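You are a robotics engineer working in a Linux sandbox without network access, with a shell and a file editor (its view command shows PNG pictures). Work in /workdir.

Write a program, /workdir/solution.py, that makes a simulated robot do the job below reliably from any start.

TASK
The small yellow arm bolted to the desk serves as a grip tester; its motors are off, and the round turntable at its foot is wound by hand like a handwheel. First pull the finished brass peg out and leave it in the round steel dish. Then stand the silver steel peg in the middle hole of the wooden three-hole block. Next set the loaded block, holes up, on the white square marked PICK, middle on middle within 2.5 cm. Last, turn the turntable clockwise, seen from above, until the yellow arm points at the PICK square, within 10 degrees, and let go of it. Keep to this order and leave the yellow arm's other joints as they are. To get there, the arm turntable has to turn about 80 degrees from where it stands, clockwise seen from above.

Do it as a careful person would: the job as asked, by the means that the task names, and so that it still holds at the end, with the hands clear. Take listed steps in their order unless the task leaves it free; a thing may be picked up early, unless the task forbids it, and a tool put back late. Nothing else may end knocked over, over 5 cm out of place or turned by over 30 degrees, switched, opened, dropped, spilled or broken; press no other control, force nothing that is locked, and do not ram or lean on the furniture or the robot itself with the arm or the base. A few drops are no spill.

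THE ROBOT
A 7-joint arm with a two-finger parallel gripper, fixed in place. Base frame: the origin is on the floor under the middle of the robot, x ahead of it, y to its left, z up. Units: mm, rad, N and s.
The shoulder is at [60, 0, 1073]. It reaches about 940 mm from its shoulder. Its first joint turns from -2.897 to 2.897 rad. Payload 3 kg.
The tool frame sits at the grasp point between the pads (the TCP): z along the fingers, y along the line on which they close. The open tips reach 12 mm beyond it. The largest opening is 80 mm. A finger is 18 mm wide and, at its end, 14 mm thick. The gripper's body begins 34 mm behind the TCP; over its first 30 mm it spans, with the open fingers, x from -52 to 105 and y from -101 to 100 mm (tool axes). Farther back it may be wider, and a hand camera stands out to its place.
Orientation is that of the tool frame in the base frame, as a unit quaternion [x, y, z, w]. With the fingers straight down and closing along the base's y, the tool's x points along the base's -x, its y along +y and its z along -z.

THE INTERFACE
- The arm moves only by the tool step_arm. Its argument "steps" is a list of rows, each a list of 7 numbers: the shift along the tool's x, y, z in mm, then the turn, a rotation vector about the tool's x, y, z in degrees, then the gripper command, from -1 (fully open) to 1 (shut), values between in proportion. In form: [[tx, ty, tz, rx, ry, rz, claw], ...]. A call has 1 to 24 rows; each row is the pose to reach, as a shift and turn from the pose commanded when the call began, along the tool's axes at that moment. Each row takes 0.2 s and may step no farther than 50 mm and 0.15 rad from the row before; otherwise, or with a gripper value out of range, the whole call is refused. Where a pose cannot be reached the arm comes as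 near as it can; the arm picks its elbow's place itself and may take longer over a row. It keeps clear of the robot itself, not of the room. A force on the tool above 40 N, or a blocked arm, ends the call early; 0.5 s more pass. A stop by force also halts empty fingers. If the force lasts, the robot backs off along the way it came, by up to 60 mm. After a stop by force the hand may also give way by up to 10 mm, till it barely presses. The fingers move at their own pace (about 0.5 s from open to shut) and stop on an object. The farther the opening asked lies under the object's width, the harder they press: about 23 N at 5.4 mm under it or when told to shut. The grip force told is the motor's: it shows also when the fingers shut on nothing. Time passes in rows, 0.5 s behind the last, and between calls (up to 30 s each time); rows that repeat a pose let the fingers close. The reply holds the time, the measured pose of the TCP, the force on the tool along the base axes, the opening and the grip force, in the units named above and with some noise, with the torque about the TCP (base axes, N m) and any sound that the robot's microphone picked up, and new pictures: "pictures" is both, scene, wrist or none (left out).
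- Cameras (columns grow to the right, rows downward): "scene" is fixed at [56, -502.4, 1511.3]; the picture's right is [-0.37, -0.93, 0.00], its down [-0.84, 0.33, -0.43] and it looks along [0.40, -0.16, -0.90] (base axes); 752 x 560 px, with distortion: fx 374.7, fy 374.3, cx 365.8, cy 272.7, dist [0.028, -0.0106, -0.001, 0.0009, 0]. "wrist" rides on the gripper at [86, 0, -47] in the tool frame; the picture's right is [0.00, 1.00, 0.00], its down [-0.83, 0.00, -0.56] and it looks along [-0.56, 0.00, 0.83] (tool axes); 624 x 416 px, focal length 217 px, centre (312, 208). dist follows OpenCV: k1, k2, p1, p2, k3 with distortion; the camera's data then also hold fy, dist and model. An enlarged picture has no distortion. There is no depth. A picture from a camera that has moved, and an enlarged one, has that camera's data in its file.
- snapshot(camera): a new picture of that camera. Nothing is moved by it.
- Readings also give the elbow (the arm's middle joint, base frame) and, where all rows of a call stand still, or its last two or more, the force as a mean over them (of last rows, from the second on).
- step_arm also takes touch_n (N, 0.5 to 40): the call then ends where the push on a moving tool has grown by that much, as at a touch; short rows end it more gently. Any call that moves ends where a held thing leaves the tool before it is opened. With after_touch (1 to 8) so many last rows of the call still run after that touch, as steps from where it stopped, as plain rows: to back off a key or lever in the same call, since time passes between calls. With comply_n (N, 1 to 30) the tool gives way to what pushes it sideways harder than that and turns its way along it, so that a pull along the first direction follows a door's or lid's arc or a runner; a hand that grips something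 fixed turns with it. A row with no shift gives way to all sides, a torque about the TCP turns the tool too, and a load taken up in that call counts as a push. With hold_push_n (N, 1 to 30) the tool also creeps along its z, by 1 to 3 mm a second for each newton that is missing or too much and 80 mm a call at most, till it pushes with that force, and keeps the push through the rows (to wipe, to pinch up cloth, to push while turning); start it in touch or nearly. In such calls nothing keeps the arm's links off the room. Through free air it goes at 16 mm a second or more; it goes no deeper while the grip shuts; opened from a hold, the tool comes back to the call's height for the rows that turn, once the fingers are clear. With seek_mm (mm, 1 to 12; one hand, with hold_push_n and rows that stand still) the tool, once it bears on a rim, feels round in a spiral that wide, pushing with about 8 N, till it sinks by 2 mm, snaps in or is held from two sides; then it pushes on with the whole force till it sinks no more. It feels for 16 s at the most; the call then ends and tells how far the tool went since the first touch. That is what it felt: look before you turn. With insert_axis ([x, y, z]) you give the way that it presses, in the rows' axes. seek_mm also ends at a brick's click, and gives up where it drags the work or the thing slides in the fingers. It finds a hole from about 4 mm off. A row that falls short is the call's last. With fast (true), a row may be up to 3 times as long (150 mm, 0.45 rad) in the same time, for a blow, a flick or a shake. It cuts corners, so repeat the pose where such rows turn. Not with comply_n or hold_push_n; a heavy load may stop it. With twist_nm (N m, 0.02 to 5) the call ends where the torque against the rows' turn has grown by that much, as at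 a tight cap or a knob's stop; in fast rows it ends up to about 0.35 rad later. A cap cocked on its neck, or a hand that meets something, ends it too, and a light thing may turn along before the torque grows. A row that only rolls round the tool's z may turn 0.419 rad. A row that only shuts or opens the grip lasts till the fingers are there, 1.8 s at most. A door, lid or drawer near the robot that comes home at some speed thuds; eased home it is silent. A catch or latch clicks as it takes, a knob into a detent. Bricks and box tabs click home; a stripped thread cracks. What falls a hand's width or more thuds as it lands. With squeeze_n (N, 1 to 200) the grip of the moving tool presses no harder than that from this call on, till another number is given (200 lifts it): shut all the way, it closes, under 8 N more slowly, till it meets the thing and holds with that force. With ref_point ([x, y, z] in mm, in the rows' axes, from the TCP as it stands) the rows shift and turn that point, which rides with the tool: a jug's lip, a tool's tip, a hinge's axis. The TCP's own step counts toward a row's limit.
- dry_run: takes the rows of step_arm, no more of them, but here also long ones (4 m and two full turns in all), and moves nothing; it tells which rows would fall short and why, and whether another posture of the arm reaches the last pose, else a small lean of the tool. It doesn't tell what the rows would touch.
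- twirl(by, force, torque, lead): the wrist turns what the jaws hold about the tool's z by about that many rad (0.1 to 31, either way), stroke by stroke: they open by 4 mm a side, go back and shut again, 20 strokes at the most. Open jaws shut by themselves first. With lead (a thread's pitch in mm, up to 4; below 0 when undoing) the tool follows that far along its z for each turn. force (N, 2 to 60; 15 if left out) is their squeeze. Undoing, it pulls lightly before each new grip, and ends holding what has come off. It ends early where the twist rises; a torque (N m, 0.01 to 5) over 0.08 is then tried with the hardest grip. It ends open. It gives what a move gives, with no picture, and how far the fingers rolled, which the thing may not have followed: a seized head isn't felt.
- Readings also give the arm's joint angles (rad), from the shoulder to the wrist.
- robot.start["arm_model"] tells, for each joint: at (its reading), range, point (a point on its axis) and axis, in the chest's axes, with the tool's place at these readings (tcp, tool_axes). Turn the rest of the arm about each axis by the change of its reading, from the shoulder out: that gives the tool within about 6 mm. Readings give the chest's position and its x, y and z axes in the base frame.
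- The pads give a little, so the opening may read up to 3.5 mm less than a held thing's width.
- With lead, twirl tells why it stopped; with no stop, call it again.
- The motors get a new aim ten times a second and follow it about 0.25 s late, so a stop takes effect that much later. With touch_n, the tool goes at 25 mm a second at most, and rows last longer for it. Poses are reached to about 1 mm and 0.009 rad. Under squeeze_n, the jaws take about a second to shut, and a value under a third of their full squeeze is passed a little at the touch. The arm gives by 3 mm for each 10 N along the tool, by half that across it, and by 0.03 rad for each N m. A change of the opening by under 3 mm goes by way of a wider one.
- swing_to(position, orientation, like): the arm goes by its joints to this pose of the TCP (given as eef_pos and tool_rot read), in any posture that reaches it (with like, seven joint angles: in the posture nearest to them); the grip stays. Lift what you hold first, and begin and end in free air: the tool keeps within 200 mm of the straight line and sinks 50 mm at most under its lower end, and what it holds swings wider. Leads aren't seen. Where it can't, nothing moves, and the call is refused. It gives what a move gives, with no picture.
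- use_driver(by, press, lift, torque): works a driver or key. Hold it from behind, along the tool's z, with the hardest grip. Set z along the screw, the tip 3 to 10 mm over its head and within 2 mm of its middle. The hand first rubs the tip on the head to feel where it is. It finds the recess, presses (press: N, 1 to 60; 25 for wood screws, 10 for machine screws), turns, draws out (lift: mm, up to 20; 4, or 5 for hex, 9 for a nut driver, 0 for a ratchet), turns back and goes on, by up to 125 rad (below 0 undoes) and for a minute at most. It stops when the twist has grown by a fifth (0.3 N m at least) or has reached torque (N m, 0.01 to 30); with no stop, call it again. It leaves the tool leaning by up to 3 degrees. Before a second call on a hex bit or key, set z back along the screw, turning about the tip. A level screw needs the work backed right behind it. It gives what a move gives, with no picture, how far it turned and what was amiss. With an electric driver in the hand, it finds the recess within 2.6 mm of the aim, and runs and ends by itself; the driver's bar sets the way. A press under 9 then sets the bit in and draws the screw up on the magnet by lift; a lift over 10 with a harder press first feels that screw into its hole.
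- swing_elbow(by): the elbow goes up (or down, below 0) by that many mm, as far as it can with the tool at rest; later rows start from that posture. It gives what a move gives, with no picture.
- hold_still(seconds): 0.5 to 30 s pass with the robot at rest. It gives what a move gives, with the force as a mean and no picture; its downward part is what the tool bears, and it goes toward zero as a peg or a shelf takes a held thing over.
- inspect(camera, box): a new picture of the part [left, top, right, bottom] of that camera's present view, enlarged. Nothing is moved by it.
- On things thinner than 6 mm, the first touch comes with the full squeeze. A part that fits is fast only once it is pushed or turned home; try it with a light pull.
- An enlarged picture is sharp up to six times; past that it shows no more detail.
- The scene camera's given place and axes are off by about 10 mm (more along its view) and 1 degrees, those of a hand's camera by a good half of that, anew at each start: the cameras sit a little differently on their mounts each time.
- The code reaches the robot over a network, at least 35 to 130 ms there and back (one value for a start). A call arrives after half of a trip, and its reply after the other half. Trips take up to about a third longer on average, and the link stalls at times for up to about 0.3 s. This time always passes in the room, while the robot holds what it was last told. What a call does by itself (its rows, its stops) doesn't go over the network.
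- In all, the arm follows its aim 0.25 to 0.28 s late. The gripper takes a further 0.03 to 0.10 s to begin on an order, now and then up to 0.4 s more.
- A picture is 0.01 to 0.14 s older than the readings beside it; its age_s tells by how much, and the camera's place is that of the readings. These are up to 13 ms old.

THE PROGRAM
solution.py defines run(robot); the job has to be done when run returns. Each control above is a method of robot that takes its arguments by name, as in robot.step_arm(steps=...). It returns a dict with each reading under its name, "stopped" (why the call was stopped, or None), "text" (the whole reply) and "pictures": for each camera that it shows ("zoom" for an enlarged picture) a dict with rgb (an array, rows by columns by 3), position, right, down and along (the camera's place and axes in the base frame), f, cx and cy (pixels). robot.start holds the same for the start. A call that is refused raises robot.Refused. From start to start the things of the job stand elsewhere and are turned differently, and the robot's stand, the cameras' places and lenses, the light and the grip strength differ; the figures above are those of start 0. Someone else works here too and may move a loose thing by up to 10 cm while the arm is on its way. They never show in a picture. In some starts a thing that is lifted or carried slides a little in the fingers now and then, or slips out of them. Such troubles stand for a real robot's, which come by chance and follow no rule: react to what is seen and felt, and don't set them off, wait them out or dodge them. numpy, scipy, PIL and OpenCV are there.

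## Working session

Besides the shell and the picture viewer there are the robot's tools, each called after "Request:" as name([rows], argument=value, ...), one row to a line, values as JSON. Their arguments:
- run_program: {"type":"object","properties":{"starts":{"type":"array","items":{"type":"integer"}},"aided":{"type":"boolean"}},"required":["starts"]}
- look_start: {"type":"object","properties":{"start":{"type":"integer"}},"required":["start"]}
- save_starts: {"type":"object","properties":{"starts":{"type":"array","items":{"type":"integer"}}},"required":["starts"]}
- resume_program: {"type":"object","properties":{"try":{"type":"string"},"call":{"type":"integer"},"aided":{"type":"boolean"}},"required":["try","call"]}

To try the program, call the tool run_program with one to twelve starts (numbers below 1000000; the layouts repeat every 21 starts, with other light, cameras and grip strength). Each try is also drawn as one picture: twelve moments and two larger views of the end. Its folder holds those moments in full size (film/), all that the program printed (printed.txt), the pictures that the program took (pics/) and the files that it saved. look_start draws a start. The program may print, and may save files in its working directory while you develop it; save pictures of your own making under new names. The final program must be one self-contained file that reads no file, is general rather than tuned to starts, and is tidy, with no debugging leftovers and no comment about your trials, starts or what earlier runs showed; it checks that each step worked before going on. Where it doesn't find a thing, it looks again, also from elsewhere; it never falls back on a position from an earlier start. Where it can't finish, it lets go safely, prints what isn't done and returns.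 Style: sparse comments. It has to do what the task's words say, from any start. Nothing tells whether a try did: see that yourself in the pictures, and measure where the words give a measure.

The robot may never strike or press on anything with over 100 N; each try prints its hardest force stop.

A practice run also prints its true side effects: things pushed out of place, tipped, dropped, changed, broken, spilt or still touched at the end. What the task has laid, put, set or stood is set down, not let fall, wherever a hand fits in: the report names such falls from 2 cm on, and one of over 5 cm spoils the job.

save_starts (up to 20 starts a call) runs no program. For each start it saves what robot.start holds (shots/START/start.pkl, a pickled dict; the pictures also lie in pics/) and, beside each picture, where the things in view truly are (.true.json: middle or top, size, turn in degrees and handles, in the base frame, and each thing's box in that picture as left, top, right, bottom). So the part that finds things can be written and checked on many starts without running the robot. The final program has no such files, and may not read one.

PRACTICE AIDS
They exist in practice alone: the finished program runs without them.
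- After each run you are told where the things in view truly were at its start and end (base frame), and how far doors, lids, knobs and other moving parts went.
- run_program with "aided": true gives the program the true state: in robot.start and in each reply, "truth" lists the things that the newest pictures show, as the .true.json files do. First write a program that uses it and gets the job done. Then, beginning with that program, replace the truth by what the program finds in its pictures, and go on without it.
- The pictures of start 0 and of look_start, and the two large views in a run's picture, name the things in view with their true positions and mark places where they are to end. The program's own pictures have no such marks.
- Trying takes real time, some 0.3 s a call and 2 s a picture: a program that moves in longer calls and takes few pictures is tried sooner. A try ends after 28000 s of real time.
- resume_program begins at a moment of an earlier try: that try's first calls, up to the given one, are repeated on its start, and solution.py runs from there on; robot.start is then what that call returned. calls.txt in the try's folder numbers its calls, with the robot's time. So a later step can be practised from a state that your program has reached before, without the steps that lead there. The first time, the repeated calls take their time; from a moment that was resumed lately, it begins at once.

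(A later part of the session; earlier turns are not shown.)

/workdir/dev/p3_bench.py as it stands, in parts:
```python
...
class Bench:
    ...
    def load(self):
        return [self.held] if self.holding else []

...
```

```bash
cd /workdir; cat dev/p3_bench.py
```

```text
# ---------------------------------------------------------------- the bench

# Views of the PICK square: heading from the robot's own, distance, slant.
WIDE_VIEWS = ((0, 470, 28), (-80, 450, 30), (90, 440, 30))
NEAR_VIEWS = ((180, 180, 30), (90, 180, 30), (0, 180, 30))
LOOSE = ("block", "dish", "brass", "steel")


class Eye:
    def __init__(self, robot, arm):
        self.robot, self.arm, self.lens = robot, arm, Lens()
        self.wide = View(robot.start["pictures"]["wrist"], self.lens, arm.pose)
        self.blur = 6.0

    def snapshot(self):
        self.arm.rest()
        self.wide = View(self.robot.snapshot(camera="wrist")["pictures"]["wrist"], self.lens, self.arm.pose)
        return self.wide

    def zoom(self, *boxes):
        self.arm.rest()
        corners = [box.grown(14).seen_from(*self.arm.pose).placed(*self.wide.pose).corners() for box in boxes]
        size = np.array(self.wide.open.shape[::-1])
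        pixels = self.wide.project(np.vstack(corners)).clip(0, size)
        half = size / 2 * np.clip((np.ptp(pixels, axis=0) / size).max(), 1 / 6, 1)
        middle = ((pixels.min(0) + pixels.max(0)) / 2).clip(half, size - half)
        reply = self.robot.inspect(camera="wrist", box=[int(round(v)) for v in (*(middle - half), *(middle + half))])
        return View(reply["pictures"]["zoom"], self.lens, self.arm.pose)


def crowding(gap):
    return 4 * max(0, 14 - gap) + 20 * max(0, 4 - gap)


def overlook(bearing):
    return at(SHOULDER + rz(bearing) @ [470, 0, 0], 1130), tool(bearing, -10 * DEG)


class Bench:
    """Where things are on the desk, and how the hand gets about among them."""

    def __init__(self, robot):
        self.arm = Arm(robot)
        self.eye = Eye(robot, self.arm)
        self.things, self.guesses, self.clutter = {}, {}, np.zeros((0, 3))
        self.holding = self.held = self.pick = self.desk = self.heading = None
        self.ready, self.surveys, self.failures = False, 0, []

    # Room

    def load(self):
        return [self.held] if self.holding else []

    def yellow_arm(self):
        foot = at(self.things["foot plate"].centre, 0), rz(self.heading)
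        return [box.placed(*foot) for box in LINKS + [CLAW]]

    def outlines(self):
        knobs = [Box(at(thing.centre, KNOB_TOP - 14), [42, 42, 28]) for name, thing in self.things.items() if name == "stop button"]
        return [thing for name, thing in self.things.items() if name != self.holding] + knobs

    def obstacles(self, *skip):
        points = [self.clutter]
        for name, thing in self.things.items():
            if name in skip or name == self.holding or (self.holding == "block" and self.hole_of(name) is not None):
                continue
            if name == "dish":
                points += [ring(thing.centre, DISH_RADIUS - 6 * k, DISH_RIM - 14 * k) for k in range(3)]
            elif name == "stop button":
                points += [thing.surface()] + [ring(thing.centre, radius, KNOB_TOP - drop, 24) for radius, drop in
                                               ((7, 0), (KNOB_RADIUS, 0), (KNOB_RADIUS, 14))]
            else:
                points.append(thing.surface(10 if name == "foot plate" else 6))
        if self.heading is not None:
            points += [box.grown(5).surface(12) for box in self.yellow_arm()]
            points += [ring(self.things["foot plate"].centre, 56, DESK + z) for z in (20, 36, 52, 66)]
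        return np.vstack(points)

    def hole_of(self, name):
        """Which hole a peg stands in; 0 is the middle one."""
        peg, block = self.things.get(name), self.things.get("block")
        if peg is None or block is None or peg.model is not UPRIGHT.get(name):
            return None
        return next((k for k, hole in enumerate(HOLES) if apart(block.centre + block.R @ hole, peg.centre) < 12), None)

    def route(self, goal):
        """The lowest way to a pose that keeps the hand and its load off everything."""
        start, points = self.arm.aim, self.obstacles()
        boxes = HAND + fingers(self.arm.width) + fingers(40 * (1 - self.arm.claw)) * (not self.holding) + self.load()
        sag = [Box(box.centre - 12 * goal[1][2], 2 * box.half, box.R) for box in self.load()]
        middle = blend(start, goal, [0.5])[0]
        side = np.cross(UP, goal[0] - start[0]) / max(apart(goal[0], start[0]), 1e-6)
        ways = sorted(itertools.product((0, 10, 20, 35, 50, 70, 100, 140, 200, 280), (0, -70, 70, -140, 140, -220, 220)),
                      key=lambda way: way[0] + 0.2 * abs(way[1]))
        ends = [clearance(pose, boxes, points) - 1 for pose in (start, goal)]
        if ends[1] < 2:
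            return None
        for margin in (10 if self.holding else 20, 6, 2):
            for rise, detour in ways:
                z = max(start[0][2], goal[0][2]) + rise
                via = [(at(start[0], z), start[1]), (at(middle[0] + detour * side, z), middle[1]), (at(goal[0], z), goal[1])]
                across = chain(via, 20, 0.15)
                if margin > 2 and not all(within_reach(*pose) for pose in across[:-1]):
                    continue
                if all(clearance(pose, boxes + sag, points) >= margin for pose in via + across) and all(
                        clearance(pose, boxes, points) >= min(margin, least)
                        for least, end, top in zip(ends, (start, goal), via[::2]) for pose in between(end, top, 20)):
                    return [pose for pose, last in zip(via, [start] + via) if not same(pose, last)] + [goal] * (not same(goal, via[2]))
        return None

    def choose(self, options, hover=0.0):
        """The cheapest of the (cost, pose, ...) options that the arm can get to from `hover` above."""
        def cost(option):
            failed = sum(np.linalg.norm(option[1][0] - p) < 8 and np.linalg.norm(turn_of(option[1][1].T @ R)) < 0.15
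                         for p, R in self.failures)
            return option[0] + 3 * swing_between(self.arm.pose, option[1]) + 25 * failed

        for option in sorted(options, key=cost)[:12]:
            way = self.route(raised(option[1], hover))
            if way is not None and self.arm.can_follow(*way, option[1]):
                return option
        raise Retry("no way to get there")

    def travel(self, goal):
        way = self.route(goal)
        if way is None:
            raise Retry("no way to get there")
        self.arm.go(*way, goal, step=30 if self.holding else 45)

    # Looking

    def past_hand(self, view):
        return view.without([box.placed(*view.pose) for box in fingers(self.arm.width) + HAND[:1] + self.load()], self.eye.blur)

    def sticker_in(self, guess):
        view = self.past_hand(self.eye.zoom(guess.grown(12)))
        found = MODELS["sticker"].search([view], guess.centre, DESK, 24)
        return view, (found or [guess])[0].refined([view], (10, 10, 20, 0.1, 0.1, 0.2))

    def find_pick(self):
        arm, first = self.arm, azimuth(self.arm.p - SHOULDER)
        arm.set_opening(80)
        arm.swing(overlook(first))
        views, bearing, tried = [], first, []
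        while len(tried) < 9:
            self.circle_to(overlook(bearing))
            tried.append(bearing)
            views.append(self.past_hand(self.eye.snapshot()))
            self.eye.lens.balance(views)
            for guess in MODELS["sticker"].search(views[-1:], arm.p, DESK, 700, 4):
                view, sticker = self.sticker_in(guess)
                if sticker.score > 0.6 and read_word(view, (sticker.centre, sticker.R)) == "PICK":
                    return sticker
            toward = azimuth(desk_outline(views, arm.p).centre - SHOULDER)
            bearing = min((b for b in np.arange(-150, 151, 10) * DEG if min(abs(b - t) for t in tried) > 28 * DEG),
                          key=lambda b: abs(b - toward), default=first)
        raise GiveUp("the PICK square cannot be found")

    def circle_to(self, pose):
        bearings = np.linspace(azimuth(self.arm.p - SHOULDER), azimuth(pose[0] - SHOULDER), 6)[1:-1]
        far = abs(bearings[-1] - bearings[0]) > 0.3
        self.arm.go(*[overlook(bearing) for bearing in bearings if far], pose)

    def view_of_pick(self, heading, distance, slant):
        return looking_at(self.pick.centre, azimuth(self.pick.centre - SHOULDER) + heading * DEG, distance, slant * DEG)

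    def begin(self):
        """Finds the PICK square, sets the camera right by it and takes stock of the desk."""
        self.things, self.desk, self.heading = {}, None, None
        self.pick, sightings, views = self.find_pick(), [], []

        def sight():
            view, sticker = self.sticker_in(Thing(MODELS["sticker"], at(self.pick.centre, DESK), azimuth(self.pick.R[:, 0])))
            if sticker.score > 0.6:
                sightings.append(Sighting(view, sticker, azimuth(self.pick.R[:, 0])))
                self.pick, miss = calibrate(self.eye.lens, sightings)
                if miss > 0.6 and len(sightings) > 2:
                    sightings.pop()
                    self.pick = calibrate(self.eye.lens, sightings)[0]

        self.circle_to(self.view_of_pick(*WIDE_VIEWS[0]))
        for viewpoint in WIDE_VIEWS:
            self.arm.go(self.view_of_pick(*viewpoint))
            views.append(self.eye.snapshot())
            sight()
        self.eye.lens.balance(views)
        self.take_stock(views)
        for viewpoint in NEAR_VIEWS:
            if self.visit(self.view_of_pick(*viewpoint)):
                sight()
        self.eye.blur, self.things, self.heading = 2.5, {}, None
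        self.take_stock(views)
        self.ready = True

    def visit(self, pose):
        way = within_reach(*pose) and clearance(pose, HAND + fingers(80) + self.load(), self.obstacles()) > 10 and self.route(pose)
        if not way or not self.arm.can_follow(*way):
            return False
        self.arm.go(*way, step=30 if self.holding else 45)
        return True

    def survey(self):
        """Looks at the desk from three sides, other ones each time, and finds everything anew."""
        self.surveys += 1
        shift = (0, 25, -20, 45)[self.surveys % 4]
        if not self.holding:
            self.arm.set_opening(80)
        views = [self.eye.snapshot() for heading, distance, slant in WIDE_VIEWS
                 if any(self.visit(self.view_of_pick(heading + s, distance, slant)) for s in (shift, 0))]
        if len(views) < 2:
            self.unwind()
            raise Retry("the desk could not be seen from enough sides")
        self.take_stock(views)

    def unwind(self):
        """Back to the plain posture, high over the near side of the desk."""
        arm, pose = self.arm, overlook(azimuth(self.pick.centre - SHOULDER))
        arm.step(chain([arm.aim, *(self.route(pose) or [arm.aim])], 30))
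        arm.aim = arm.pose
        if arm.p[2] > pose[0][2] - 50:
            arm.swing(pose)

    def take_stock(self, pictures):
        views = [self.past_hand(view) for view in pictures]
        self.desk = self.desk or desk_outline(views, self.pick.centre)
        if "foot plate" not in self.things:
            plates = MODELS["foot plate"].search(views, self.pick.centre, DESK, 480, 3, self.desk)
            if not plates:
                raise Retry("the yellow arm cannot be seen")
            self.things["foot plate"] = max((plate.refined(views, reaches=(6, 4, 2.5)) for plate in plates), key=lambda p: p.score)
        heading, agreement = arm_heading(views, self.things["foot plate"].centre)
        if self.heading is None or agreement > 0.3:
            self.heading = heading
        views = [view.without(self.yellow_arm(), 4) for view in views]
        for name in ("stop button",) + LOOSE:
            if name != self.holding:
                self.guesses[name] = self.find(name, views, self.pick.centre, 480)
                if self.guesses[name] and not self.still_there(name, views):
                    self.things[name] = self.guesses[name][0]
        cells = grid(self.pick.centre, 520, 520, 5, DESK + 14)
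        views = [view.without(self.outlines(), 3) for view in views]
        (bare, seen), white = share(views, "desk", cells), share(views, "white", cells)[0]
        taken = (seen - bare - white > 0.66 * seen) & (self.desk.grown(-20).distance(cells) < 0)
        self.clutter = cells[ndimage.binary_opening(taken, np.ones((2, 2)))] + 11 * UP

    def still_there(self, name, views):
        if name not in self.things:
            return False
        thing, best = self.things[name], self.guesses[name][0]
        if apart(thing.centre, best.centre) < 7 and thing.model is best.model:
            return True
        return thing.likeness(*views)[0] > max(0.3, best.score - 0.25)

    def find(self, name, views, centre, span):
        """The likeliest places of a thing, best first."""
        if name in MODELS:
            return [thing for thing in MODELS[name].search(views, centre, DESK, span, 2, self.desk.grown(30)) if thing.score > 0.3]
        supports = [(self.things[key], floor) for key, floor in (("block", BLOCK_TOP), ("dish", DISH_FLOOR), ("foot plate", DESK + PLATE[2]))
                    if key in self.things and key != self.holding and (name == "brass" or key == "block")]
        others = [thing for key, thing in self.things.items() if key not in ("brass", "steel", self.holding)]
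        found = [thing for model in (UPRIGHT[name], LYING[name]) for thing in model.search(views, centre, DESK, span, 4, self.desk)
                 if all(other.distance(at(thing.centre, other.centre[2])) > -2 for other in others)]
        for support, floor in supports:
            if apart(support.centre, centre) < span + 75:
                room = Box(support.centre, 2 * support.half + [0, 0, 200], support.R)
                found += LYING[name].search(views, support.centre, floor, 75, 1, room)
                if floor == DISH_FLOOR:
                    found += UPRIGHT[name].search(views, support.centre, floor, 45, 1)
                if floor == BLOCK_TOP:
                    for hole in support.centre + HOLES @ support.R.T:
                        found += [Thing(thing.model, at(hole, thing.centre[2]), support.yaw, thing.score + 0.1)
                                  for thing in UPRIGHT[name].search(views, hole, floor - HOLE_DEPTH, 5)]
        return sorted((thing for thing in found if thing.score > 0.3), key=lambda thing: -thing.score)[:4]

    def glance(self):
        """Takes a picture and follows whatever it shows to have been moved."""
        view = self.past_hand(self.eye.snapshot())
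        for name in LOOSE:
            thing = self.things.get(name)
            if thing is None or name == self.holding or (self.holding == "block" and self.hole_of(name) is not None):
                continue
            taller = [other for other in self.outlines() if other is not thing and other.top() > thing.top() - 2]
            score, shown = thing.likeness(view.without(taller, 2))
            if score < 0.3 and (shown > 0.6 or name in MODELS):
                found = self.find(name, [view], thing.centre, 130)
                if found and found[0].score > (0.55 if name in MODELS else 0.68) and apart(found[0].centre, thing.centre) > 4:
                    self.things[name] = found[0]

    def measure(self, name, view=None):
        """Measures a thing from where the hand is; False if the picture does not bear it out."""
        thing = self.things[name]
        pegs = [self.things[key] for key in ("brass", "steel") if name in MODELS and key in self.things and key != self.holding]
        view = self.past_hand(view or self.eye.zoom(thing)).without(pegs, 2)
        found = thing.refined([view])
        score, shown = found.likeness(view)
        if name in MODELS:
            sure = found.score > 0.45
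        else:
            sure = found.score > 0.55 and found.score + score > 1.1
        if sure:
            self.things[name] = found
        return sure

    def viewpoints(self, thing):
        points, options = self.obstacles(), []
        target = at(thing.centre, thing.centre[2] + thing.model.height / 4)
        distance = 190 + 0.2 * thing.model.size.max() + 30 * bool(self.holding)
        others = points[np.linalg.norm((points - thing.centre)[:, :2], axis=1) > thing.half[:2].max() + 8]
        for heading, slant in itertools.product(thing.yaw + np.arange(8) * np.pi / 4, (26, 40)):
            pose = looking_at(target, heading, distance, slant * DEG)
            if within_reach(*pose):
                sight = np.linspace(target, pose[0] + pose[1] @ CAMERA, 14)[1:]
                line_of_sight = np.linalg.norm(others[:, None] - sight, axis=2).min(initial=99)
                gap = clearance(pose, HAND + fingers(80) + self.load(), points)
                if gap > 15:
                    options.append((crowding(gap - 15) + 2 * max(0, 25 - line_of_sight) + (slant - 26) / 2, pose))
        return options

    def examine(self, name):
        """A close look at a thing. Where it is not, the desk is searched again."""
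        if not self.holding:
            self.arm.set_opening(80)
        for _ in range(3):
            guesses = [self.things[name]] if name in self.things else []
            guesses += [guess for guess in self.guesses.pop(name, []) if all(apart(guess.centre, g.centre) > 7 for g in guesses)]
            for guess in guesses[:3]:
                self.things[name] = guess
                for _ in range(2):
                    pose = self.choose(self.viewpoints(self.things[name]))[1]
                    self.travel(pose)
                    self.glance()
                    if self.measure(name):
                        return self.things[name]
                    self.failures.append(pose)
            self.things.pop(name, None)
            self.survey()
        raise GiveUp(f"the {NAMES[name]} cannot be found")
```

```bash
cd /workdir; cat dev/p4_job.py; cat dev/tail.py; cat dev/build.sh
```

```text
# ---------------------------------------------------------------- the job

NAMES = {"brass": "brass peg", "steel": "steel peg", "block": "block", "dish": "dish"}

# Two stations on the way to the turntable, each for the yellow arm 0, 40 and 80 degrees short of PICK:
# place from its axis (away from PICK, left, up), heading and lean of the fingers.
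STATIONS = ([(-220, 170, 230, -26, 35), (-240, 130, 220, -26, 25), (-265, 10, 205, -26, 17)],
            [(-85, 145, 150, -22, 68), (-150, 115, 160, -26, 60), (-190, 40, 170, -26, 52)])


def levelled(pose, held, axis):
    """The tool's orientation after the least turn that makes this axis of the held box vertical."""
    direction = pose[1] @ held.R[:, axis]
    direction = direction * np.sign(direction[2])
    normal = np.cross(direction, UP)
    return turn(normal * np.arctan2(np.linalg.norm(normal), direction[2]) / max(np.linalg.norm(normal), 1e-9)) @ pose[1]


def resting(held, R, spot, floor):
    """The tool pose that has the held box's middle over the spot and its lowest corner on the floor."""
    box = held.placed(np.zeros(3), R)
    return at(spot - box.centre, floor - box.foot()), R


class Job(Bench):
    def room(self, pose, opening, points):
        boxes = HAND + fingers(opening)
        return min([clearance(pose, HAND, points)] + [clearance(raised(pose, h), boxes, points, False) for h in (0, 15, 35)])

    def feel_load(self, view=None):
        """Checks that the load is still there, and notes how it sits in the fingers."""
        if self.arm.width < 2 * self.held.half[1] - 5:
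            raise Retry(f"the {NAMES[self.holding]} has left the fingers")
        view = view or self.eye.zoom(self.held.placed(*self.arm.pose).grown(8))
        support, held = in_hand(view, self.held, MODELS["block"].edges if self.holding == "block" else PEG_EDGES)
        if support > 0.45 and np.abs(held.corners() - self.held.corners()).max() > 2.5:
            self.held = held

    def take(self, name, grasps):
        """Picks up a thing that has just been examined. `grasps` gives (cost, pose, opening) options for it as it stands."""
        arm, thing = self.arm, self.things[name]
        for _ in range(4):
            hover = 62 if name == "block" else 34
            _, pose, opening = self.choose(grasps(thing, self.obstacles(name)), hover)
            arm.set_opening(opening)
            self.travel((pose[0] + hover * UP, tool(tilt_and_heading(*pose)[1])))
            self.glance()
            planned, thing = thing, self.things[name] if self.measure(name) else self.examine(name)
            twist = wrap(thing.yaw - planned.yaw, thing.model.period)
            if apart(arm.p, pose[0]) < 5 and apart(thing.centre, planned.centre) < 6 and thing.model is planned.model and abs(twist) < 0.3:
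                break
        else:
            raise Retry(f"the {NAMES[name]} does not stay put")
        pose = thing.centre + rz(twist) @ (pose[0] - planned.centre), rz(twist) @ pose[1]
        above = raised(pose, 26 if name == "block" else hover)
        arm.go(above, step=20)
        arm.settle(above, 0.6, 2)
        self.failures.append(pose)
        if arm.feel((pose[0][2] - arm.p[2]) * UP, 4, 5):
            raise Retry(f"the fingers met something on the way to the {NAMES[name]}")
        arm.grip(0)
        if abs(arm.width - 2 * thing.half[1] + 0.5) > 3.5:
            raise Retry(f"the fingers did not get hold of the {NAMES[name]}")
        self.failures.pop()
        held = thing.seen_from(*arm.pose)
        square_on = np.cross(held.R[:, np.abs(held.R[1]).argmax()], [0, 1, 0]) * np.sign(held.R[1, np.abs(held.R[1]).argmax()])
        self.holding, self.held = name, Box(held.centre * [1, 0, 1], 2 * held.half, turn(square_on) @ held.R)
        arm.go(raised(arm.aim, HOLE_DEPTH + 16 if self.hole_of(name) is not None else 22), step=8)
        self.feel_load()

    def bring(self, target, places, hover):
        """Carries the load over its place, looks again, and returns the option (cost, pose, ...) that sets it down."""
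        for _ in range(5):
            planned, held = self.things.get(target), self.held
            option = self.choose(places(self.obstacles()), hover)
            self.travel(raised(option[1], hover))
            self.feel_load()
            self.glance()
            if target and not self.measure(target):
                self.examine(target)
            elif np.abs(held.corners() - self.held.corners()).max() < 5 and (not target or (
                    apart(planned.centre, self.things[target].centre) < 6 and
                    abs(wrap(planned.yaw - self.things[target].yaw, planned.model.period or 0.1)) < 0.15)):
                return option
        raise Retry("the place to set down at does not stay put")

    def put(self, pose, opening, floor=DESK):
        """Lowers the load till it touches, lets go and rises."""
        arm = self.arm
        arm.go(raised(pose, min(10, arm.p[2] - pose[0][2])), step=10)
        if not arm.feel((pose[0][2] - 10 - arm.p[2]) * UP, 3, 2):
            raise Retry(f"the {NAMES[self.holding]} found nothing to rest on")
        if arm.p[2] > pose[0][2] + 8:
            self.failures.append(pose)
            raise Retry(f"the {NAMES[self.holding]} met something on the way down")
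        self.let_go(opening, floor)

    def let_go(self, opening, floor):
        arm, name = self.arm, self.holding
        box = self.held.placed(*arm.pose)
        if name == "block":
            before = self.things["block"]
            after = Thing(before.model, at(box.centre, before.centre[2]), azimuth(box.R[:, 0]))
            for peg in ("brass", "steel"):
                if self.hole_of(peg) is not None:
                    self.things[peg] = Thing(UPRIGHT[peg], at(after.centre + after.R @ HOLES[self.hole_of(peg)],
                                                              self.things[peg].centre[2]), after.yaw)
            self.things[name] = after
        elif abs(box.R[2, 2]) > 0.97:
            self.things[name] = Thing(UPRIGHT[name], at(box.centre, floor + PEG[2] / 2), azimuth(box.R[:, 0]))
        else:
            self.things[name] = Thing(LYING[name], at(box.centre, floor + PEG[0] / 2), azimuth(box.R[:, 2]))
        self.guesses.pop(name, None)
        arm.grip(opening)
        self.holding = None
        top = max(self.things[key].top() for key in (name, "steel") if key in self.things and
                  apart(self.things[key].centre, box.centre) < 80)
        back = -arm.R[:, 2] * 30 if arm.R[2, 2] > -0.6 else np.zeros(3)
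        arm.go((arm.aim[0] + back, arm.aim[1]), (at(arm.aim[0] + back, max(top + 30, arm.p[2] + 30)), arm.aim[1]), step=15)

    def peg_grasps(self, holds):
        """`holds` are the ways to take a standing peg, best first: the height over its middle, and the fingers' lean."""
        def grasps(peg, points):
            if peg.model.height == PEG[2]:
                poses = [(12 * rank, (peg.centre + height * UP, tool(peg.yaw + k * np.pi / 2, lean * DEG)))
                         for k in range(4) for rank, (height, lean) in enumerate(holds)]
            else:
                poses = [(abs(shift), (peg.centre + rz(peg.yaw) @ [shift, 0, 0] + 8 * UP, tool(peg.yaw + k * np.pi)))
                         for k in range(2) for shift in (0, -12, 12, -20, 20)]
            return [(cost + crowding(self.room(pose, opening, points)) + (32 - opening), pose, opening)
                    for cost, pose in poses for opening in (32, 24) if within_reach(*pose)]
        return grasps

    def set_down(self, axis=None):
        """Leaves the load on a free spot of the desk nearby, with this axis of it upright."""
        opening = 2 * self.held.half[1] + 16

        def places(points):
            upright = axis if axis is not None else 2 if self.holding == "block" else np.abs(self.arm.R[2] @ self.held.R).argmax()
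            level, options = levelled(self.arm.pose, self.held, upright), []
            spots = grid(self.arm.p, 200, 200, 25, DESK).reshape(-1, 3)
            free = np.array([np.linalg.norm(points[:, :2] - spot[:2], axis=1).min() for spot in spots])
            costs = 0.05 * np.linalg.norm(spots - self.arm.p, axis=1) + np.maximum(0, self.held.half.max() + 45 - free)
            costs += 999 * (self.desk.grown(-90).distance(spots) > 0) + 30 * (np.linalg.norm(spots - self.pick.centre, axis=1) < 110)
            for index, heading in itertools.product(np.argsort(costs)[:10], np.arange(12) * np.pi / 6):
                pose = resting(self.held, rz(heading) @ level, spots[index], DESK)
                if within_reach(*pose):
                    gap = min(self.room(pose, opening, points), clearance(pose, [self.held], points, False))
                    options.append((costs[index] + crowding(gap), pose))
            return options

        self.put(self.bring(None, places, 24)[1], opening)

    # The brass peg

    def brass_in_dish(self):
        brass, dish = self.things.get("brass"), self.things.get("dish")
        return brass is not None and dish is not None and apart(brass.centre, dish.centre) < DISH_RADIUS - 12

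    def move_brass(self):
        def places(points):
            options = []
            for heading, lean in itertools.product(np.arange(24) * np.pi / 12, (-28, -20, -10, 0, 15, 30)):
                pose = resting(self.held, tool(heading, lean * DEG), self.things["dish"].centre, DISH_FLOOR)
                box = self.held.placed(*pose)
                fall = 0 if abs(box.R[2, 2]) > 0.995 else box.centre[2] - DISH_FLOOR - PEG[0] / 2
                if within_reach(*pose) and fall < 19:
                    options.append((crowding(self.room(pose, 26, points)) + 3 * max(0, fall - 12) + 30 * (fall == 0), pose))
            return options

        if "dish" not in self.things:
            self.examine("dish")
        self.examine("brass")
        if self.brass_in_dish():
            return
        self.take("brass", self.peg_grasps(((20, 36), (20, 30), (20, 20))))
        self.put(self.bring("dish", places, 42)[1], 26, DISH_FLOOR)
        self.examine("brass")

    # The steel peg

    def steel_in_block(self):
        return self.hole_of("steel") == 0

    def stand_steel_up(self):
        def grasps(peg, points):
            poses = [(abs(lean - 18) + (18 - shift), (peg.centre - rz(heading) @ [shift, 0, 0] + 8.5 * UP, tool(heading, lean * DEG)))
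                     for heading in (peg.yaw, peg.yaw + np.pi) for lean in (24, 18, 12) for shift in (18, 14)]
            return [(cost + crowding(self.room(pose, opening, points)) + (32 - opening), pose, opening)
                    for cost, pose in poses for opening in (32, 24) if within_reach(*pose)]

        self.take("steel", grasps)
        self.set_down(2)

    def over_hole(self, R):
        """The pose nearest to R that has the peg upright and square, its foot at the mouth of the middle hole."""
        block = self.things["block"]
        R = levelled((None, R), self.held, 2)
        R = rz(wrap(block.yaw - azimuth(R @ self.held.R[:, 0]), np.pi / 2)) @ R
        return resting(self.held, R, block.centre, BLOCK_TOP)

    def move_steel(self):
        def places(points):
            poses = [self.over_hole(rz(k * np.pi / 2) @ self.arm.R) for k in range(4)]
            return [(crowding(self.room(raised(pose, -HOLE_DEPTH), 30, points)), pose) for pose in poses if within_reach(*pose)]

        arm = self.arm
        if "block" not in self.things:
            self.examine("block")
        if self.examine("steel").model is LYING["steel"]:
            return self.stand_steel_up()
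        if self.steel_in_block():
            return
        self.take("steel", self.peg_grasps(((7, 0), (14, 0))))
        if self.held.centre[2] > PEG[2] / 2 - 5:
            return self.set_down(2)
        pose = self.bring("block", places, 24)[1]
        for nudge in (0, 0, 0.8, -0.8, 1.8, -1.8):
            arm.go(raised(self.over_hole(pose[1]), 8), step=10)
            view = self.eye.zoom(self.things["block"], self.held.placed(*arm.pose))
            self.feel_load(view)
            self.held = by_its_foot(view, self.held)
            if not self.measure("block", view):
                raise Retry("the block is not where it was")
            pose = self.over_hole(pose[1])
            arm.settle((pose[0] + nudge * pose[1][:, 0] + 4 * UP, pose[1]), 0.3)
            if not arm.feel((pose[0][2] - 9 - arm.p[2]) * UP, 3, 1.5):
                break
            self.held = Box(self.held.centre + (pose[0][2] - arm.p[2]) * arm.R[2], PEG, self.held.R)
        else:
            raise Retry("the steel peg does not find the hole")
        arm.feel((pose[0][2] - HOLE_DEPTH - 6 - arm.p[2]) * UP, 4, 2)
        self.let_go(30, BLOCK_TOP - HOLE_DEPTH)
        self.examine("steel")

    # The block

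    def block_on_pick(self):
        return "block" in self.things and apart(self.things["block"].centre, self.pick.centre) < 12

    def move_block(self):
        def grasps(block, points):
            options = []
            for heading, shift, opening in itertools.product((block.yaw, block.yaw + np.pi), (38, 44, 52, 62, -38), (72, 66, 60)):
                pose = at(block.centre + rz(heading) @ [shift, 0, 0], DESK + 17), tool(heading)
                if within_reach(*pose):
                    options.append((crowding(self.room(pose, opening, points)) + (72 - opening + abs(shift)) / 2, pose, opening))
            return options

        def places(points):
            level, options = levelled(self.arm.pose, self.held, 2), []
            for heading in np.arange(24) * np.pi / 12:
                pose = resting(self.held, rz(heading) @ level, self.pick.centre, DESK)
                if within_reach(*pose):
                    gap = min(self.room(pose, 66, points), clearance(pose, [self.held], points, False))
                    options.append((crowding(gap) + 7 * abs(wrap(heading)), pose))
            return options

        self.examine("block")
        if self.block_on_pick():
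            return
        self.take("block", grasps)
        self.put(self.bring(None, places, 20)[1], 66)
        self.examine("block")
        if not self.measure("steel"):
            self.examine("steel")

    # The turntable

    def aim_error(self):
        """How far the yellow arm has still to turn clockwise."""
        return wrap(self.heading - azimuth(self.pick.centre - self.things["foot plate"].centre))

    def arm_at_pick(self):
        return self.heading is not None and abs(self.aim_error()) < 7.5 * DEG

    def stroke(self, angle, lead=0.0, off=0.0):
        """The pose in which the shut fingers bear on the turntable's near cheek, `angle` short of the goal.

        `lead` takes them off its edge, `off` away from its side."""
        axis = at(self.things["foot plate"].centre, 0)
        away = azimuth(axis - self.pick.centre)
        yaw, spin, depth = (np.interp(angle / DEG, (2, 25, 45, 60, 80), values) for values in (
            (-47, -44, -37, -28, -12), (158, 162, 173, 180, 180), (5, 3.5, 2, 1, 0)))
        R = tool(away + yaw * DEG, 76 * DEG) @ rz(spin * DEG)
        return axis + rz(away + np.pi + angle) @ [32 + lead, -34 - off, DESK + 86 + off / 3] - R @ [0, -14, depth], R

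    def way_in(self, angle):
        """From above the desk to the turntable's side, behind the yellow arm."""
        axis = at(self.things["foot plate"].centre, DESK)
        away, way = azimuth(axis - self.pick.centre), []
        for station in STATIONS:
            *place, yaw, lean = (np.interp(angle / DEG, (0, 40, 80), values) for values in np.transpose(station))
            way.append((axis + rz(away) @ place, tool(away + yaw * DEG, lean * DEG) @ rz(np.pi)))
        return way + [self.stroke(angle, 8, 32)]

    def wind(self):
        arm, angle = self.arm, self.aim_error()
        if not 0 < angle < 100 * DEG:
            raise Retry("the yellow arm does not stand where it can be wound from")
        way = self.way_in(angle)
        arm.set_opening(0)
        self.travel(way[0])
        arm.go(*way[1:])
        if not arm.feel(self.stroke(angle, 8)[0] - arm.p, 5, 5):
            for angle in np.r_[np.arange(angle + 4 * DEG, 4 * DEG, -6 * DEG), DEG, DEG]:
                if not arm.step(between(arm.aim, arm.offset(self.stroke(angle)), 2.5, 0.05)) or np.linalg.norm(arm.force) > 30:
                    break
            arm.step(between(arm.aim, (arm.p + self.stroke(angle, 8)[0] - self.stroke(angle)[0], arm.R), 3))
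        self.heading += angle - self.aim_error()
        way = self.way_in(angle)
        arm.step(between(arm.aim, way[2], 10))
        arm.go(*way[1::-1], step=25)
        self.survey()

    # The whole

    def steps(self):
        return [("the brass peg is not in the dish", self.brass_in_dish, self.move_brass),
                ("the steel peg is not in the middle hole", self.steel_in_block, self.move_steel),
                ("the block is not on the PICK square", self.block_on_pick, self.move_block),
                ("the yellow arm does not point at the PICK square", self.arm_at_pick, self.wind)]

    def free_hand(self):
        arm = self.arm
        if self.holding and arm.width > 2 * self.held.half[1] - 5:
            arm.step(between(arm.aim, raised(arm.aim, 15), 8))
            return self.set_down()
        self.things.pop(self.holding, None)
        self.holding = None
        arm.grip(min(80, max(arm.width + 14, 40 * (1 - arm.claw))))
        arm.step(between(arm.aim, raised(arm.aim, max(0, DESK + 110 - arm.p[2])), 15))

    def do(self):
        troubled = False
        for _ in range(20):
            try:
                if troubled:
                    self.free_hand()
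                if not self.ready:
                    self.begin()
                elif troubled:
                    self.survey()
                troubled = False
                step = next((act for _, done, act in self.steps() if not done()), None)
                if step is None:
                    return
                step()
            except (Retry, self.arm.robot.Refused) as trouble:
                print(f"Looking again: {trouble}.")
                troubled = True
        raise GiveUp("too many attempts")


def run(robot):
    job = Job(robot)
    try:
        job.do()
        print("Done.")
    except (GiveUp, Retry, robot.Refused) as trouble:
        print(f"Stopped: {trouble}.")
        try:
            job.free_hand()
        except (GiveUp, Retry, robot.Refused):
            job.arm.feel(-150 * UP, 3)
            job.arm.grip(80)
            job.arm.step(between(job.arm.aim, raised(job.arm.aim, 80), 15))
        print("Not done: " + "; ".join(text for text, done, _ in job.steps() if not done()) + ".")


# ======== DEV TAIL
import json, time, traceback
LIMIT=400
LOG=open('log.jsonl','w')
np.set_printoptions(precision=1,suppress=True,linewidth=200)
def log(*a):
    LOG.write(json.dumps(['note','[%d] '%SPY.n+' '.join(str(np.round(x,2)) if isinstance(x,float) else str(x) for x in a)])+'\n'); LOG.flush()
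TN={'brass':'brass peg','steel':'steel peg','block':'peg block','dish':'steel parts dish','foot plate':'arm turntable','stop button':'emergency stop knob'}
class Spy:
    def __init__(s,r):
        s.r=r; s.start=r.start; s.Refused=r.Refused; s.T={}; s.n=0; s.take(r.start)
    def take(s,o):
        for t in o.get('truth',[]):
            if t['name']!='test cube':
                old=s.T.get(t['name'])
                s.T[t['name']]=t
                if old and 'centre' in t and t['name'] in('brass peg','steel peg','peg block','steel parts dish') and 'JOB' in globals():
                    h=TN.get(JOB.holding)
                    if np.abs(np.array(t['centre'])-old['centre']).max()>2 and t['name']!=h and not(h=='peg block' and t['name']=='steel peg'): log('MOVED',t['name'],old['centre'],'->',t['centre'],t['yaw'],t['tilt'])
    def __getattr__(s,name):
        def f(**kw):
            if s.n>LIMIT: raise RuntimeError('dev call limit')
            o=getattr(s.r,name)(**kw); s.n+=1
            s.take(o)
            LOG.write(json.dumps([name,s.n,{k:(v if k!='steps' else v[-1]) for k,v in kw.items()},{k:v for k,v in o.items() if k not in('pictures','truth')},{k:v for k,v in s.T.items() if k in list(TN.values())+['pick sticker']}])+'\n'); LOG.flush()
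            if o.get('stopped') and 'touch_n' not in kw: log('STOPPED',o['stopped'],o['contact_force'])
            return o
        return f
def err(name,t):
    T=SPY.T.get(TN[name])
    if T is None or t is None: return str(None if t is None else t.centre)
    d=t.centre-T['centre']
    return '%s err %s yaw %.1f sc %.2f'%('lying' if t.model in LYING.values() else '',d[:3 if name in('brass','steel') else 2],wrap(t.yaw/DEG-T.get('yaw',0),(t.model.period or 1e-6)/DEG) if 'yaw' in T else 0,t.score)
def after(name,fn):
    old=getattr(Job,name)
    def f(self,*a,**k):
        t=time.time(); r=old(self,*a,**k); fn(self,r,time.time()-t,*a); return r
    setattr(Job,name,f)
def before(name):
    old=getattr(Job,name)
    def f(self,*a,**k):
        log('>>',name,*[x for x in a if isinstance(x,str)])
        try: return old(self,*a,**k)
        except Exception as e:
            if not getattr(e,'told',0): log('!!',name,repr(e)); e.told=1
            raise
    setattr(Job,name,f)
for n in('move_brass','move_steel','move_block','wind','survey','set_down','free_hand','stand_steel_up','unwind'): before(n)
def stock(j,r,t,*a):
    log('stock %.1fs'%t,'clutter',len(j.clutter),'theta',j.aim_error()/DEG,SPY.T.get('arm turntable',{}).get('now'),'pick',j.pick.centre-SPY.T.get('pick sticker',{}).get('top',0),'mount',j.eye.lens.mount[:3])
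    for n,x in j.things.items(): log('    ',n,err(n,x),[round(float(g.score),2) for g in j.guesses.get(n,[])])
    json.dump(dict(clutter=j.clutter.tolist(),obst=j.obstacles().tolist()),open('stock%d.json'%SPY.n,'w'))
after('take_stock',stock)
_ah=arm_heading
def arm_heading(*a):
    r=_ah(*a); log('  heading agreement %.2f'%r[1]); return r
_bf=by_its_foot
def by_its_foot(v,peg):
    r=_bf(v,peg); log('  foot shift',r.centre-peg.centre); return r
_ih=in_hand
def in_hand(v,held,e):
    r=_ih(v,held,e); log('  in_hand %.2f'%r[0],r[1].centre-held.centre,turn_of(r[1].R@held.R.T)/DEG); return r
_ref=Thing.refined; _lik=Thing.likeness; LAST={}
def ref(s,*a,**k): LAST['t']=r=_ref(s,*a,**k); return r
def lik(s,*a): LAST['l']=r=_lik(s,*a); return r
Thing.refined=ref; Thing.likeness=lik
after('measure',lambda j,r,t,n,*a:log('  measure',n,r,err(n,LAST['t']),'col %.2f shown %.2f'%tuple(LAST['l'])))
_gl=Job.glance
def gl(j):
    old=dict(j.things); _gl(j)
    for n in old:
        if j.things[n] is not old[n]: log('  GLANCE moved',n,old[n].centre,'->',j.things[n].centre,err(n,j.things[n]))
Job.glance=gl
def fl(j,r,t,*a):
    T=SPY.T.get(TN[j.holding]); w=j.held.placed(*j.arm.pose)
    log('  held',j.held.centre,'tilt %.1f'%np.degrees(np.arccos(min(1,abs(w.R[2,2])))),*(('true',(T['centre']-j.arm.p)@j.arm.R,T['tilt']) if T else ()))
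after('feel_load',fl)
after('choose',lambda j,r,t,*a:log('  choose %.1fs cost %.0f of %d'%(t,r[0],len(a[0])),r[1][0],'head %.0f tilt %.0f'%(tilt_and_heading(*r[1])[1]/DEG,np.linalg.norm(tilt_and_heading(*r[1])[0])/DEG),*r[2:]) if len(a)>1 or r[0]>20 else None)
_feel=Arm.feel
def feel(self,shift,*a):
    p=self.p; r=_feel(self,shift,*a); log('  feel',r,shift,'went',self.p-p,'z',self.p[2]); return r
Arm.feel=feel
_run,_Job=run,Job
class Job(_Job):
    def __init__(s,r):
        global JOB
        super().__init__(r); JOB=s
def run(robot):
    global SPY
    SPY=Spy(robot)
    try: _run(SPY)
    except Exception: traceback.print_exc(); log(traceback.format_exc()); print(traceback.format_exc())
    log('END',JOB.arm.p,SPY.T.get('arm turntable',{}).get('now'))
#!/bin/bash
cd /workdir/dev; cat p1_motion.py p2_core.py p2_things.py p3_bench.py p4_job.py > /workdir/solution.py
[ "$1" = dev ] && cat tail.py >> /workdir/solution.py
python3 -m py_compile /workdir/solution.py && wc -l /workdir/solution.py
```

```bash
cd /workdir; cat dev/t20.py; echo ------; cat dev/t18.py; echo ------; cat dev/mkheld.py; echo -----; cat dev/h.py; echo ----; cat dev/panda.py; echo ---; cat dev/t16.py; ls runs | tail -30
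```

```text
exec(open('dev/t19.py').read().split("if __name__")[0])
def plates(inset=2,grow=0):
    return [Box(b.centre+[0,s*(b.half[1]-inset),0],[2*b.half[0]+grow,4,2*b.half[2]+grow],b.R) for b in LINKS for s in(-1,1)]
def est(views,axis,boxes,c,heads):
    ev=[v.open*(v.map('yellow')-c) for v in views]; out=[]
    for h in heads:
        ms=[v.cover([b.placed(at(axis,0),rz(h)) for b in boxes]) for v in views]
        t=sum(e[m].sum() for e,m in zip(ev,ms)); out.append((t,t/max(1,sum(v.open[m].sum() for v,m in zip(views,ms)))+c))
    return np.array(out)
V={'pl.2':(plates(),.2),'pl.35':(plates(),.35),'pl-6':(plates(2,-6),.3),'box.2':(LINKS,.2)}
E={k:[] for k in V}
for k,a in A.items():
    vs=views_of(a); row=[]
    for n,(B,c) in V.items():
        ds=np.r_[np.arange(-12,12.1,.5),np.arange(16,345,8)]; r=est(vs,a['axis'],B,c,a['heading']+ds*DEG); i=r[:,0].argmax(); E[n].append(ds[i])
        row.append('%5.1f %.2f (%.2f)'%(ds[i],r[i,1],r[49:,1][r[49:,0].argmax()]))
    print(k[0][9:],k[1],len(vs),a['theta'],' | '.join(row))
for n in E: print(n,np.mean(E[n]),np.std(E[n]))
------
exec(open('dev/t15.py').read().split("if __name__")[0])
rng=np.random.default_rng(0); rows=[]
for f,h in H.items():
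    v=view_of(h); p,R=v.pose; pitch=h['pitch'] if abs(h['pitch'])>.2 else 0; true=Box(h['centre'],PEG,turn([0,pitch,0])); down=R.T@-UP*[1,0,1]; out=[]
    t0=time.time()
    for slide,piv in((0,0),(0,0),(5,0),(14,0),(0,.08),(0,-.2),(10,.3)):
        T=turn([0,-piv,0]); prior=Box(T@true.centre-slide*down+rng.normal(0,.6,3)*[1,.3,1],PEG,T@true.R)
        s,b=in_hand(v,prior,PEG_EDGES)
        foot=lambda b:b.centre+30*b.R[:,2]
        e=foot(b)-foot(true); out.append('%5.1f %5.1f %3.0f %.2f'%(e[0],e[2],turn_of(b.R@true.R.T)[1]/DEG,s))
    print(f[9:16],f[-12:-9],h['name'][:2],'%3.0f'%(pitch/DEG),' |'.join(out),'%.1fs'%(time.time()-t0))
------
exec(open('dev/h.py').read())
import pickle
out=pickle.load(open('/tmp/held.pkl','rb')) if os.path.exists('/tmp/held.pkl') else {}
for d in sys.argv[1:]:
    L,lens,views,st,_=prep2(d)
    notes=[json.loads(l)[1] for l in open(d+'/log.jsonl') if l.startswith('["note')]
    calls={int(n[1:n.index(']')]) for n in notes if '  held' in n}
    for e in L:
        if e['call'] in calls and e['kind']=='zoom' and e['reading']['grip_width']<20:
            p,R=pose_of(e); n=min(('brass peg','steel peg'),key=lambda n:np.linalg.norm(p-tr(e,n)[0])); t=e['truth'][n]
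            c=(tr(e,n)[0]-p)@R; tilt=t['tilt']*DEG
            # the peg's axis lies in the tool's x-z plane
            best=min((abs(np.arccos(abs((R@turn([0,a,0]))[2,2]))-min(tilt,np.pi-tilt))+.02*abs(wrap(a-np.arctan2(c[0],c[2]),np.pi)),a) for a in np.arange(-90,90,.5)*DEG)[1]
            out[e['file']]=dict(e=e,mount=lens.mount,offset=lens.offset,desk=lens.desk,name=n,centre=c*[1,0,1],pitch=best)
pickle.dump(out,open('/tmp/held.pkl','wb')); print(len(out))
-----
import sys,time; sys.path.insert(0,'dev')
from data import *
from sheet import sheet
import os
for part in os.environ.get('PARTS','p1_motion p2_core p2_things').split(): exec(open(f'dev/{part}.py').read())
np.set_printoptions(precision=2,suppress=True,linewidth=200)
def pose_of(e): r=e['reading']; return np.array(r['eef_pos']),Rotation.from_quat(r['tool_rot']).as_matrix()
def mk(e,lens,m=3):
    v=View(pic(e['file']),lens,pose_of(e))
    return v if m is None else v.without([b.placed(*v.pose) for b in fingers(e['reading']['grip_width'])+HAND[:1]],m)
def tr(e,n):
    t=e['truth'][n]; return np.array(t.get('centre',t.get('top')),float),t.get('yaw',0)*DEG
def draw(view,edges,pose,im=None,col=(0,255,0)):
    if im is None: im=np.ascontiguousarray((np.exp(view.logs)-4).clip(0,255).astype(np.uint8)[...,::-1]); im[view.open<.5]//=2
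    p,R=pose; ends=edges[:,:2]@R.T+p; s=view.place()[0]-ends.mean(1); f=np.einsum('nkd,nd->nk',edges[:,2:]@R.T,s).max(1)>0
    for a,b in view.project(ends[f]): cv2.line(im,tuple((a*16).clip(-9e4,9e4).astype(int)),tuple(((a*.4+b*.6)*16).clip(-9e4,9e4).astype(int)),col,1,cv2.LINE_AA,4)
    return im
def prep(d,verbose=False,n=4):
    L=load(d); lens=Lens(); W=[e for e in L if e['kind']=='wrist']
    views=[mk(e,lens,6) for e in W[:n+1]]; lens.balance(views); S=[]
    for e,v in zip(W[1:n+1],views[1:]):
        z=mk(L[L.index(e)+1],lens,6); K=tr(e,'pick sticker')[0]
        f=MODELS['sticker'].search([z],K,DESK,20)
        b=f[0].refined([z],(10,10,20,.1,.1,.2)); word=read_word(z,(b.centre,b.R))
        S.append(Sighting(z,b,0.)); st,miss=calibrate(lens,S)
        if verbose: print('   ',round(f[0].score,2),b.centre-K,round(b.score,2),word,'->',st.centre-K,round(miss,2),lens.mount[:3],lens.mount[3:]/DEG)
    return L,lens,views
def prep2(d):
    """for runs of the real job"""
    L=load(d); lens=Lens(); W=[e for e in L if e['kind']=='wrist']; K=tr(L[-1],'pick sticker')[0]
    notes=[json.loads(l)[1] for l in open(d+'/log.jsonl') if l.startswith('["note')]
    ends=[int(n[1:n.index(']')]) for n in notes if '] stock' in n]
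    wide=[e for e in W if e['call']<=ends[0]][-3:]
    views=[mk(e,lens,None) for e in wide]; lens.balance(views); S=[]
    for e in L:
        if e['kind']=='zoom' and wide[0]['call']<e['call']<=ends[1]:
            z=mk(e,lens,6); b=MODELS['sticker'].search([z],K,DESK,24)[0].refined([z],(10,10,20,.1,.1,.2)); S.append(Sighting(z,b,0.)); st,miss=calibrate(lens,S)
    return L,lens,views,st,ends
----
import numpy as np
from scipy.spatial.transform import Rotation as Rot
DH=[(0,0,0),(0,0,-90),(0,316,90),(82.5,0,90),(-82.5,384,-90),(0,0,90),(88,0,90)]
LO=np.array([-2.862,-1.728,-2.862,0.105,-2.862,-0.576,-3.648]);HI=np.array([2.862,1.728,2.862,3.037,2.862,3.124,2.077])
def frames(qq,sh=(60,0,1073)):
    q=[qq[0],qq[1],qq[2],-qq[3],qq[4],np.pi-qq[5],qq[6]+np.pi/4]
    T=np.eye(4);T[:3,3]=sh;F=[]
    for (a,d,al),t in zip(DH,q):
        ca,sa=np.cos(np.radians(al)),np.sin(np.radians(al));ct,st=np.cos(t),np.sin(t)
        T=T@np.array([[ct,-st,0,a],[st*ca,ct*ca,-sa,-d*sa],[st*sa,ct*sa,ca,d*ca],[0,0,0,1]]);F.append(T)
    E=np.eye(4);E[:3,:3]=Rot.from_euler('z',135,degrees=True).as_matrix();E[2,3]=207
    F.append(T@E);return F
if __name__=='__main__':
    import pickle
    for s in (0,2,3,15,16):
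        d=pickle.load(open(f'shots/{s}/start.pkl','rb'));F=frames(d['arm_model']['at']);print(np.round(F[-1][:3,3]-d['eef_pos'],1),np.round(Rot.from_matrix(F[-1][:3,:3]).as_quat(),3),np.round(F[3][:3,3]-d['elbow']))
    import json,cv2
    from scipy.optimize import least_squares
    obs=[]
    for s in range(21):
        d=pickle.load(open(f'shots/{s}/start.pkl','rb'));t=json.load(open(f'shots/{s}/pics/000_scene.true.json'))
        T={x['name']:x for x in t['things']}
        if 'box' in T['arm turntable']: obs.append((d['pictures']['scene'],T['arm turntable'],T['pick sticker']['yaw']))
    print(len(obs))
    def box(c,P):
        d=P-c['position'];x=d@c['right']/(d@c['along']);y=d@c['down']/(d@c['along']);r=x*x+y*y;k=1+c['dist'][0]*r+c['dist'][1]*r*r
        u=c['cx']+c['f']*x*k;v=c['cy']+c['fy']*y*k;return np.array([u.min(),v.min(),u.max(),v.max()])
    for rot in (0,80):
        def res(x):
            r=[]
            for c,t,yaw in obs:
                P=np.array([[a*x[0],b*x[1],z*x[2]] for a in(-1,1) for b in(-1,1) for z in(-1,1)])@Rot.from_euler('z',yaw+270+rot,degrees=True).as_matrix().T+t['centre']
                e=box(c,P)-t['box']; r+=[e[2]-e[0],e[3]-e[1]]
            return r
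        o=least_squares(res,[45,45,32]);print(rot,o.x,np.std(o.fun))
---
import os; os.environ['PARTS']='p1_motion p2_core p2_things p3_bench p4_job'
exec(open('dev/h.py').read())
class A: width=0; claw=1
def stretch(p,R):
    flange = p - 207 * R[:, 2]; inward = SHOULDER - flange; inward = inward - R[:, 2] * (inward @ R[:, 2])
    return np.linalg.norm(flange + 88 * inward / np.linalg.norm(inward) - SHOULDER)
def job(u,v):
    j=Job.__new__(Job); j.arm=A(); j.holding=None; j.clutter=np.zeros((0,3)); a=np.array([60+u,v,0.])
    j.pick=Box(a+[-230,0,760],[60,60,0])
    j.things={'foot plate':Thing(MODELS['foot plate'],a+[0,0,764],0.),'stop button':Thing(MODELS['stop button'],a+[-260,250,788],0.),'dish':Thing(MODELS['dish'],a+[-150,200,777],0.),'steel':Thing(UPRIGHT['steel'],a+[-230,0,796],0.),'block':Thing(MODELS['block'],a+[-230,0,773],np.pi/2)}
    return j
def way_in(self, angle):
    axis = at(self.things["foot plate"].centre, 0)
    away = azimuth(axis - self.pick.centre)
    def at_angle(values): return [np.interp(angle/DEG,(0,40,80),column) for column in np.transpose(values)]
    out=[]
    for x,y,z,yaw,lean in (at_angle(T) for T in TAB):
        out.append((axis+rz(away)@[x,y,DESK+z], tool(away+yaw*DEG,lean*DEG)@rz(np.pi)))
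    return out+[self.stroke(angle,8,OFF)]
TAB=[[(-220,170,230,-26,35),(-240,130,220,-26,25),(-265,10,205,-26,17)],[(-80,150,150,-22,68),(-150,115,160,-26,60),(-190,40,170,-26,52)]]
OFF=30
if __name__=='__main__':
  B=HAND+fingers(0)
  for u,v in((890,130),(840,80),(908,0),(900,-46)):
    j=job(u,v); print(u,v)
    for th in (90,80,60,40,20,10,0):
        j.heading=np.pi+th*DEG; P=j.obstacles(); w=way_in(j,th*DEG); w2=w+[j.stroke(th*DEG,8)]
        print('  ',th,'clear',[round(min(clearance(q,B,P) for q in between(a,b,10))) for a,b in zip(w,w2[1:])],round(clearance(w[0],B,P)),'stretch',[round(max(stretch(*q) for q in between(a,b,10))) for a,b in zip(w,w2[1:])],[round(stretch(*q)) for q in w2+[j.stroke(th*DEG)]],[round(tilt_and_heading(*q)[1]/DEG) for q in w],'hand',round(clearance(j.stroke(th*DEG),HAND,P)))
  for l in open('runs/012_start5/log.jsonl'):
    r=json.loads(l)
    if r[0]=='step_arm' and 220<r[1]<227: print(r[1],stretch(np.array(r[3]['eef_pos']),Rotation.from_quat(r[3]['tool_rot']).as_matrix()),r[3]['joint angles'][3])
003_start13
003_start3
004_start3
005_start3
006_start16
006_start5
007_start0
008_start1
008_start2
008_start4
008_start5
008_start7
008_start8
009_start29
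009_start4
010_start1
011_start1
012_start4
012_start5
012_start8
013_start21
013_start23
013_start24
013_start27
013_start34
013_start37
```

```bash
cd /workdir; ls shots | head -50; python3 - <<'E'
import json,glob
f=sorted(glob.glob('shots/0/**/*.true.json',recursive=True))[0]
d=json.load(open(f))
for t in (d if isinstance(d,list) else d.get('things',d)):
    print(t)
E
cat dev/notes.py dev/joints.py
```

```text
0
1
10
11
12
13
14
15
16
17
18
19
2
20
3
4
5
6
7
8
9
{'name': 'brass peg', 'centre': [173.0, -763.0, 796.0], 'size': [14.0, 14.0, 60.0], 'yaw': -180.0, 'tilt': 0, 'foot_top_z': [766.0, 826.0], 'box': [465, 329, 480, 344]}
{'name': 'steel parts dish', 'centre': [312.0, -752.0, 777.0], 'size': [120.0, 117.0, 34.0], 'yaw': 18.0, 'tilt': 0, 'foot_top_z': [760.0, 794.0], 'box': [407, 254, 464, 306]}
{'name': 'steel peg', 'centre': [260.0, -540.0, 790.0], 'size': [14.0, 14.0, 60.0], 'yaw': -180.0, 'tilt': 0, 'foot_top_z': [760.0, 820.0], 'box': [343, 329, 354, 346]}
{'name': 'peg hole b', 'top': [123.0, -763.0, 766.0], 'size': [16.0, 16.0], 'yaw': -180.0}
{'name': 'peg block', 'centre': [123.0, -763.0, 773.0], 'size': [150.0, 50.0, 26.0], 'yaw': -180.0, 'tilt': 0, 'foot_top_z': [760.0, 786.0], 'box': [451, 324, 514, 408]}
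{'name': 'pick sticker', 'top': [30.0, -670.0, 760.0], 'size': [36.0, 36.0], 'yaw': -180.0, 'box': [436, 410, 482, 456]}
{'name': 'arm turntable', 'centre': [30.0, -900.0, 852.0], 'moves': 'turns', 'axis': [0.0, 0.0, 1.0], 'pivot': [30.0, -900.0, 820.0], 'now': 80.0, 'shut_open': [0.0, 90.0], 'box': [555, 354, 627, 408]}
{'name': 'emergency stop knob', 'centre': [280.0, -640.0, 836.0], 'handles': [[280.0, -640.0, 843.0]], 'moves': 'slides', 'axis': [0.0, 0.0, -1.0], 'now': 0.0, 'shut_open': [0.0, 7.0], 'box': [383, 291, 404, 313]}
import sys,json
for d in sys.argv[1:]:
    print('==',d)
    for l in open(d+'/log.jsonl'):
        r=json.loads(l)
        if r[0]=='note': print(r[1][:230])
import json,sys
d=sys.argv[1]
for a,b in (map(int,x.split('-')) for x in sys.argv[2:]):
    for l in open(d+'/log.jsonl'):
        r=json.loads(l)
        if r[0]=='note' or not a<=r[1]<=b: continue
        o=r[3]
        if r[0]=='dry_run': print(r[1],'dry',o['text'][:220].replace('\n',' '))
        elif 'eef_pos' in o: print(r[1],r[0][:5],o['eef_pos'],o.get('joint angles'),o['elbow'],o['contact_force'],r[4]['arm turntable'].get('now'),o['stopped'] and o['stopped'][:70])
    print()
```

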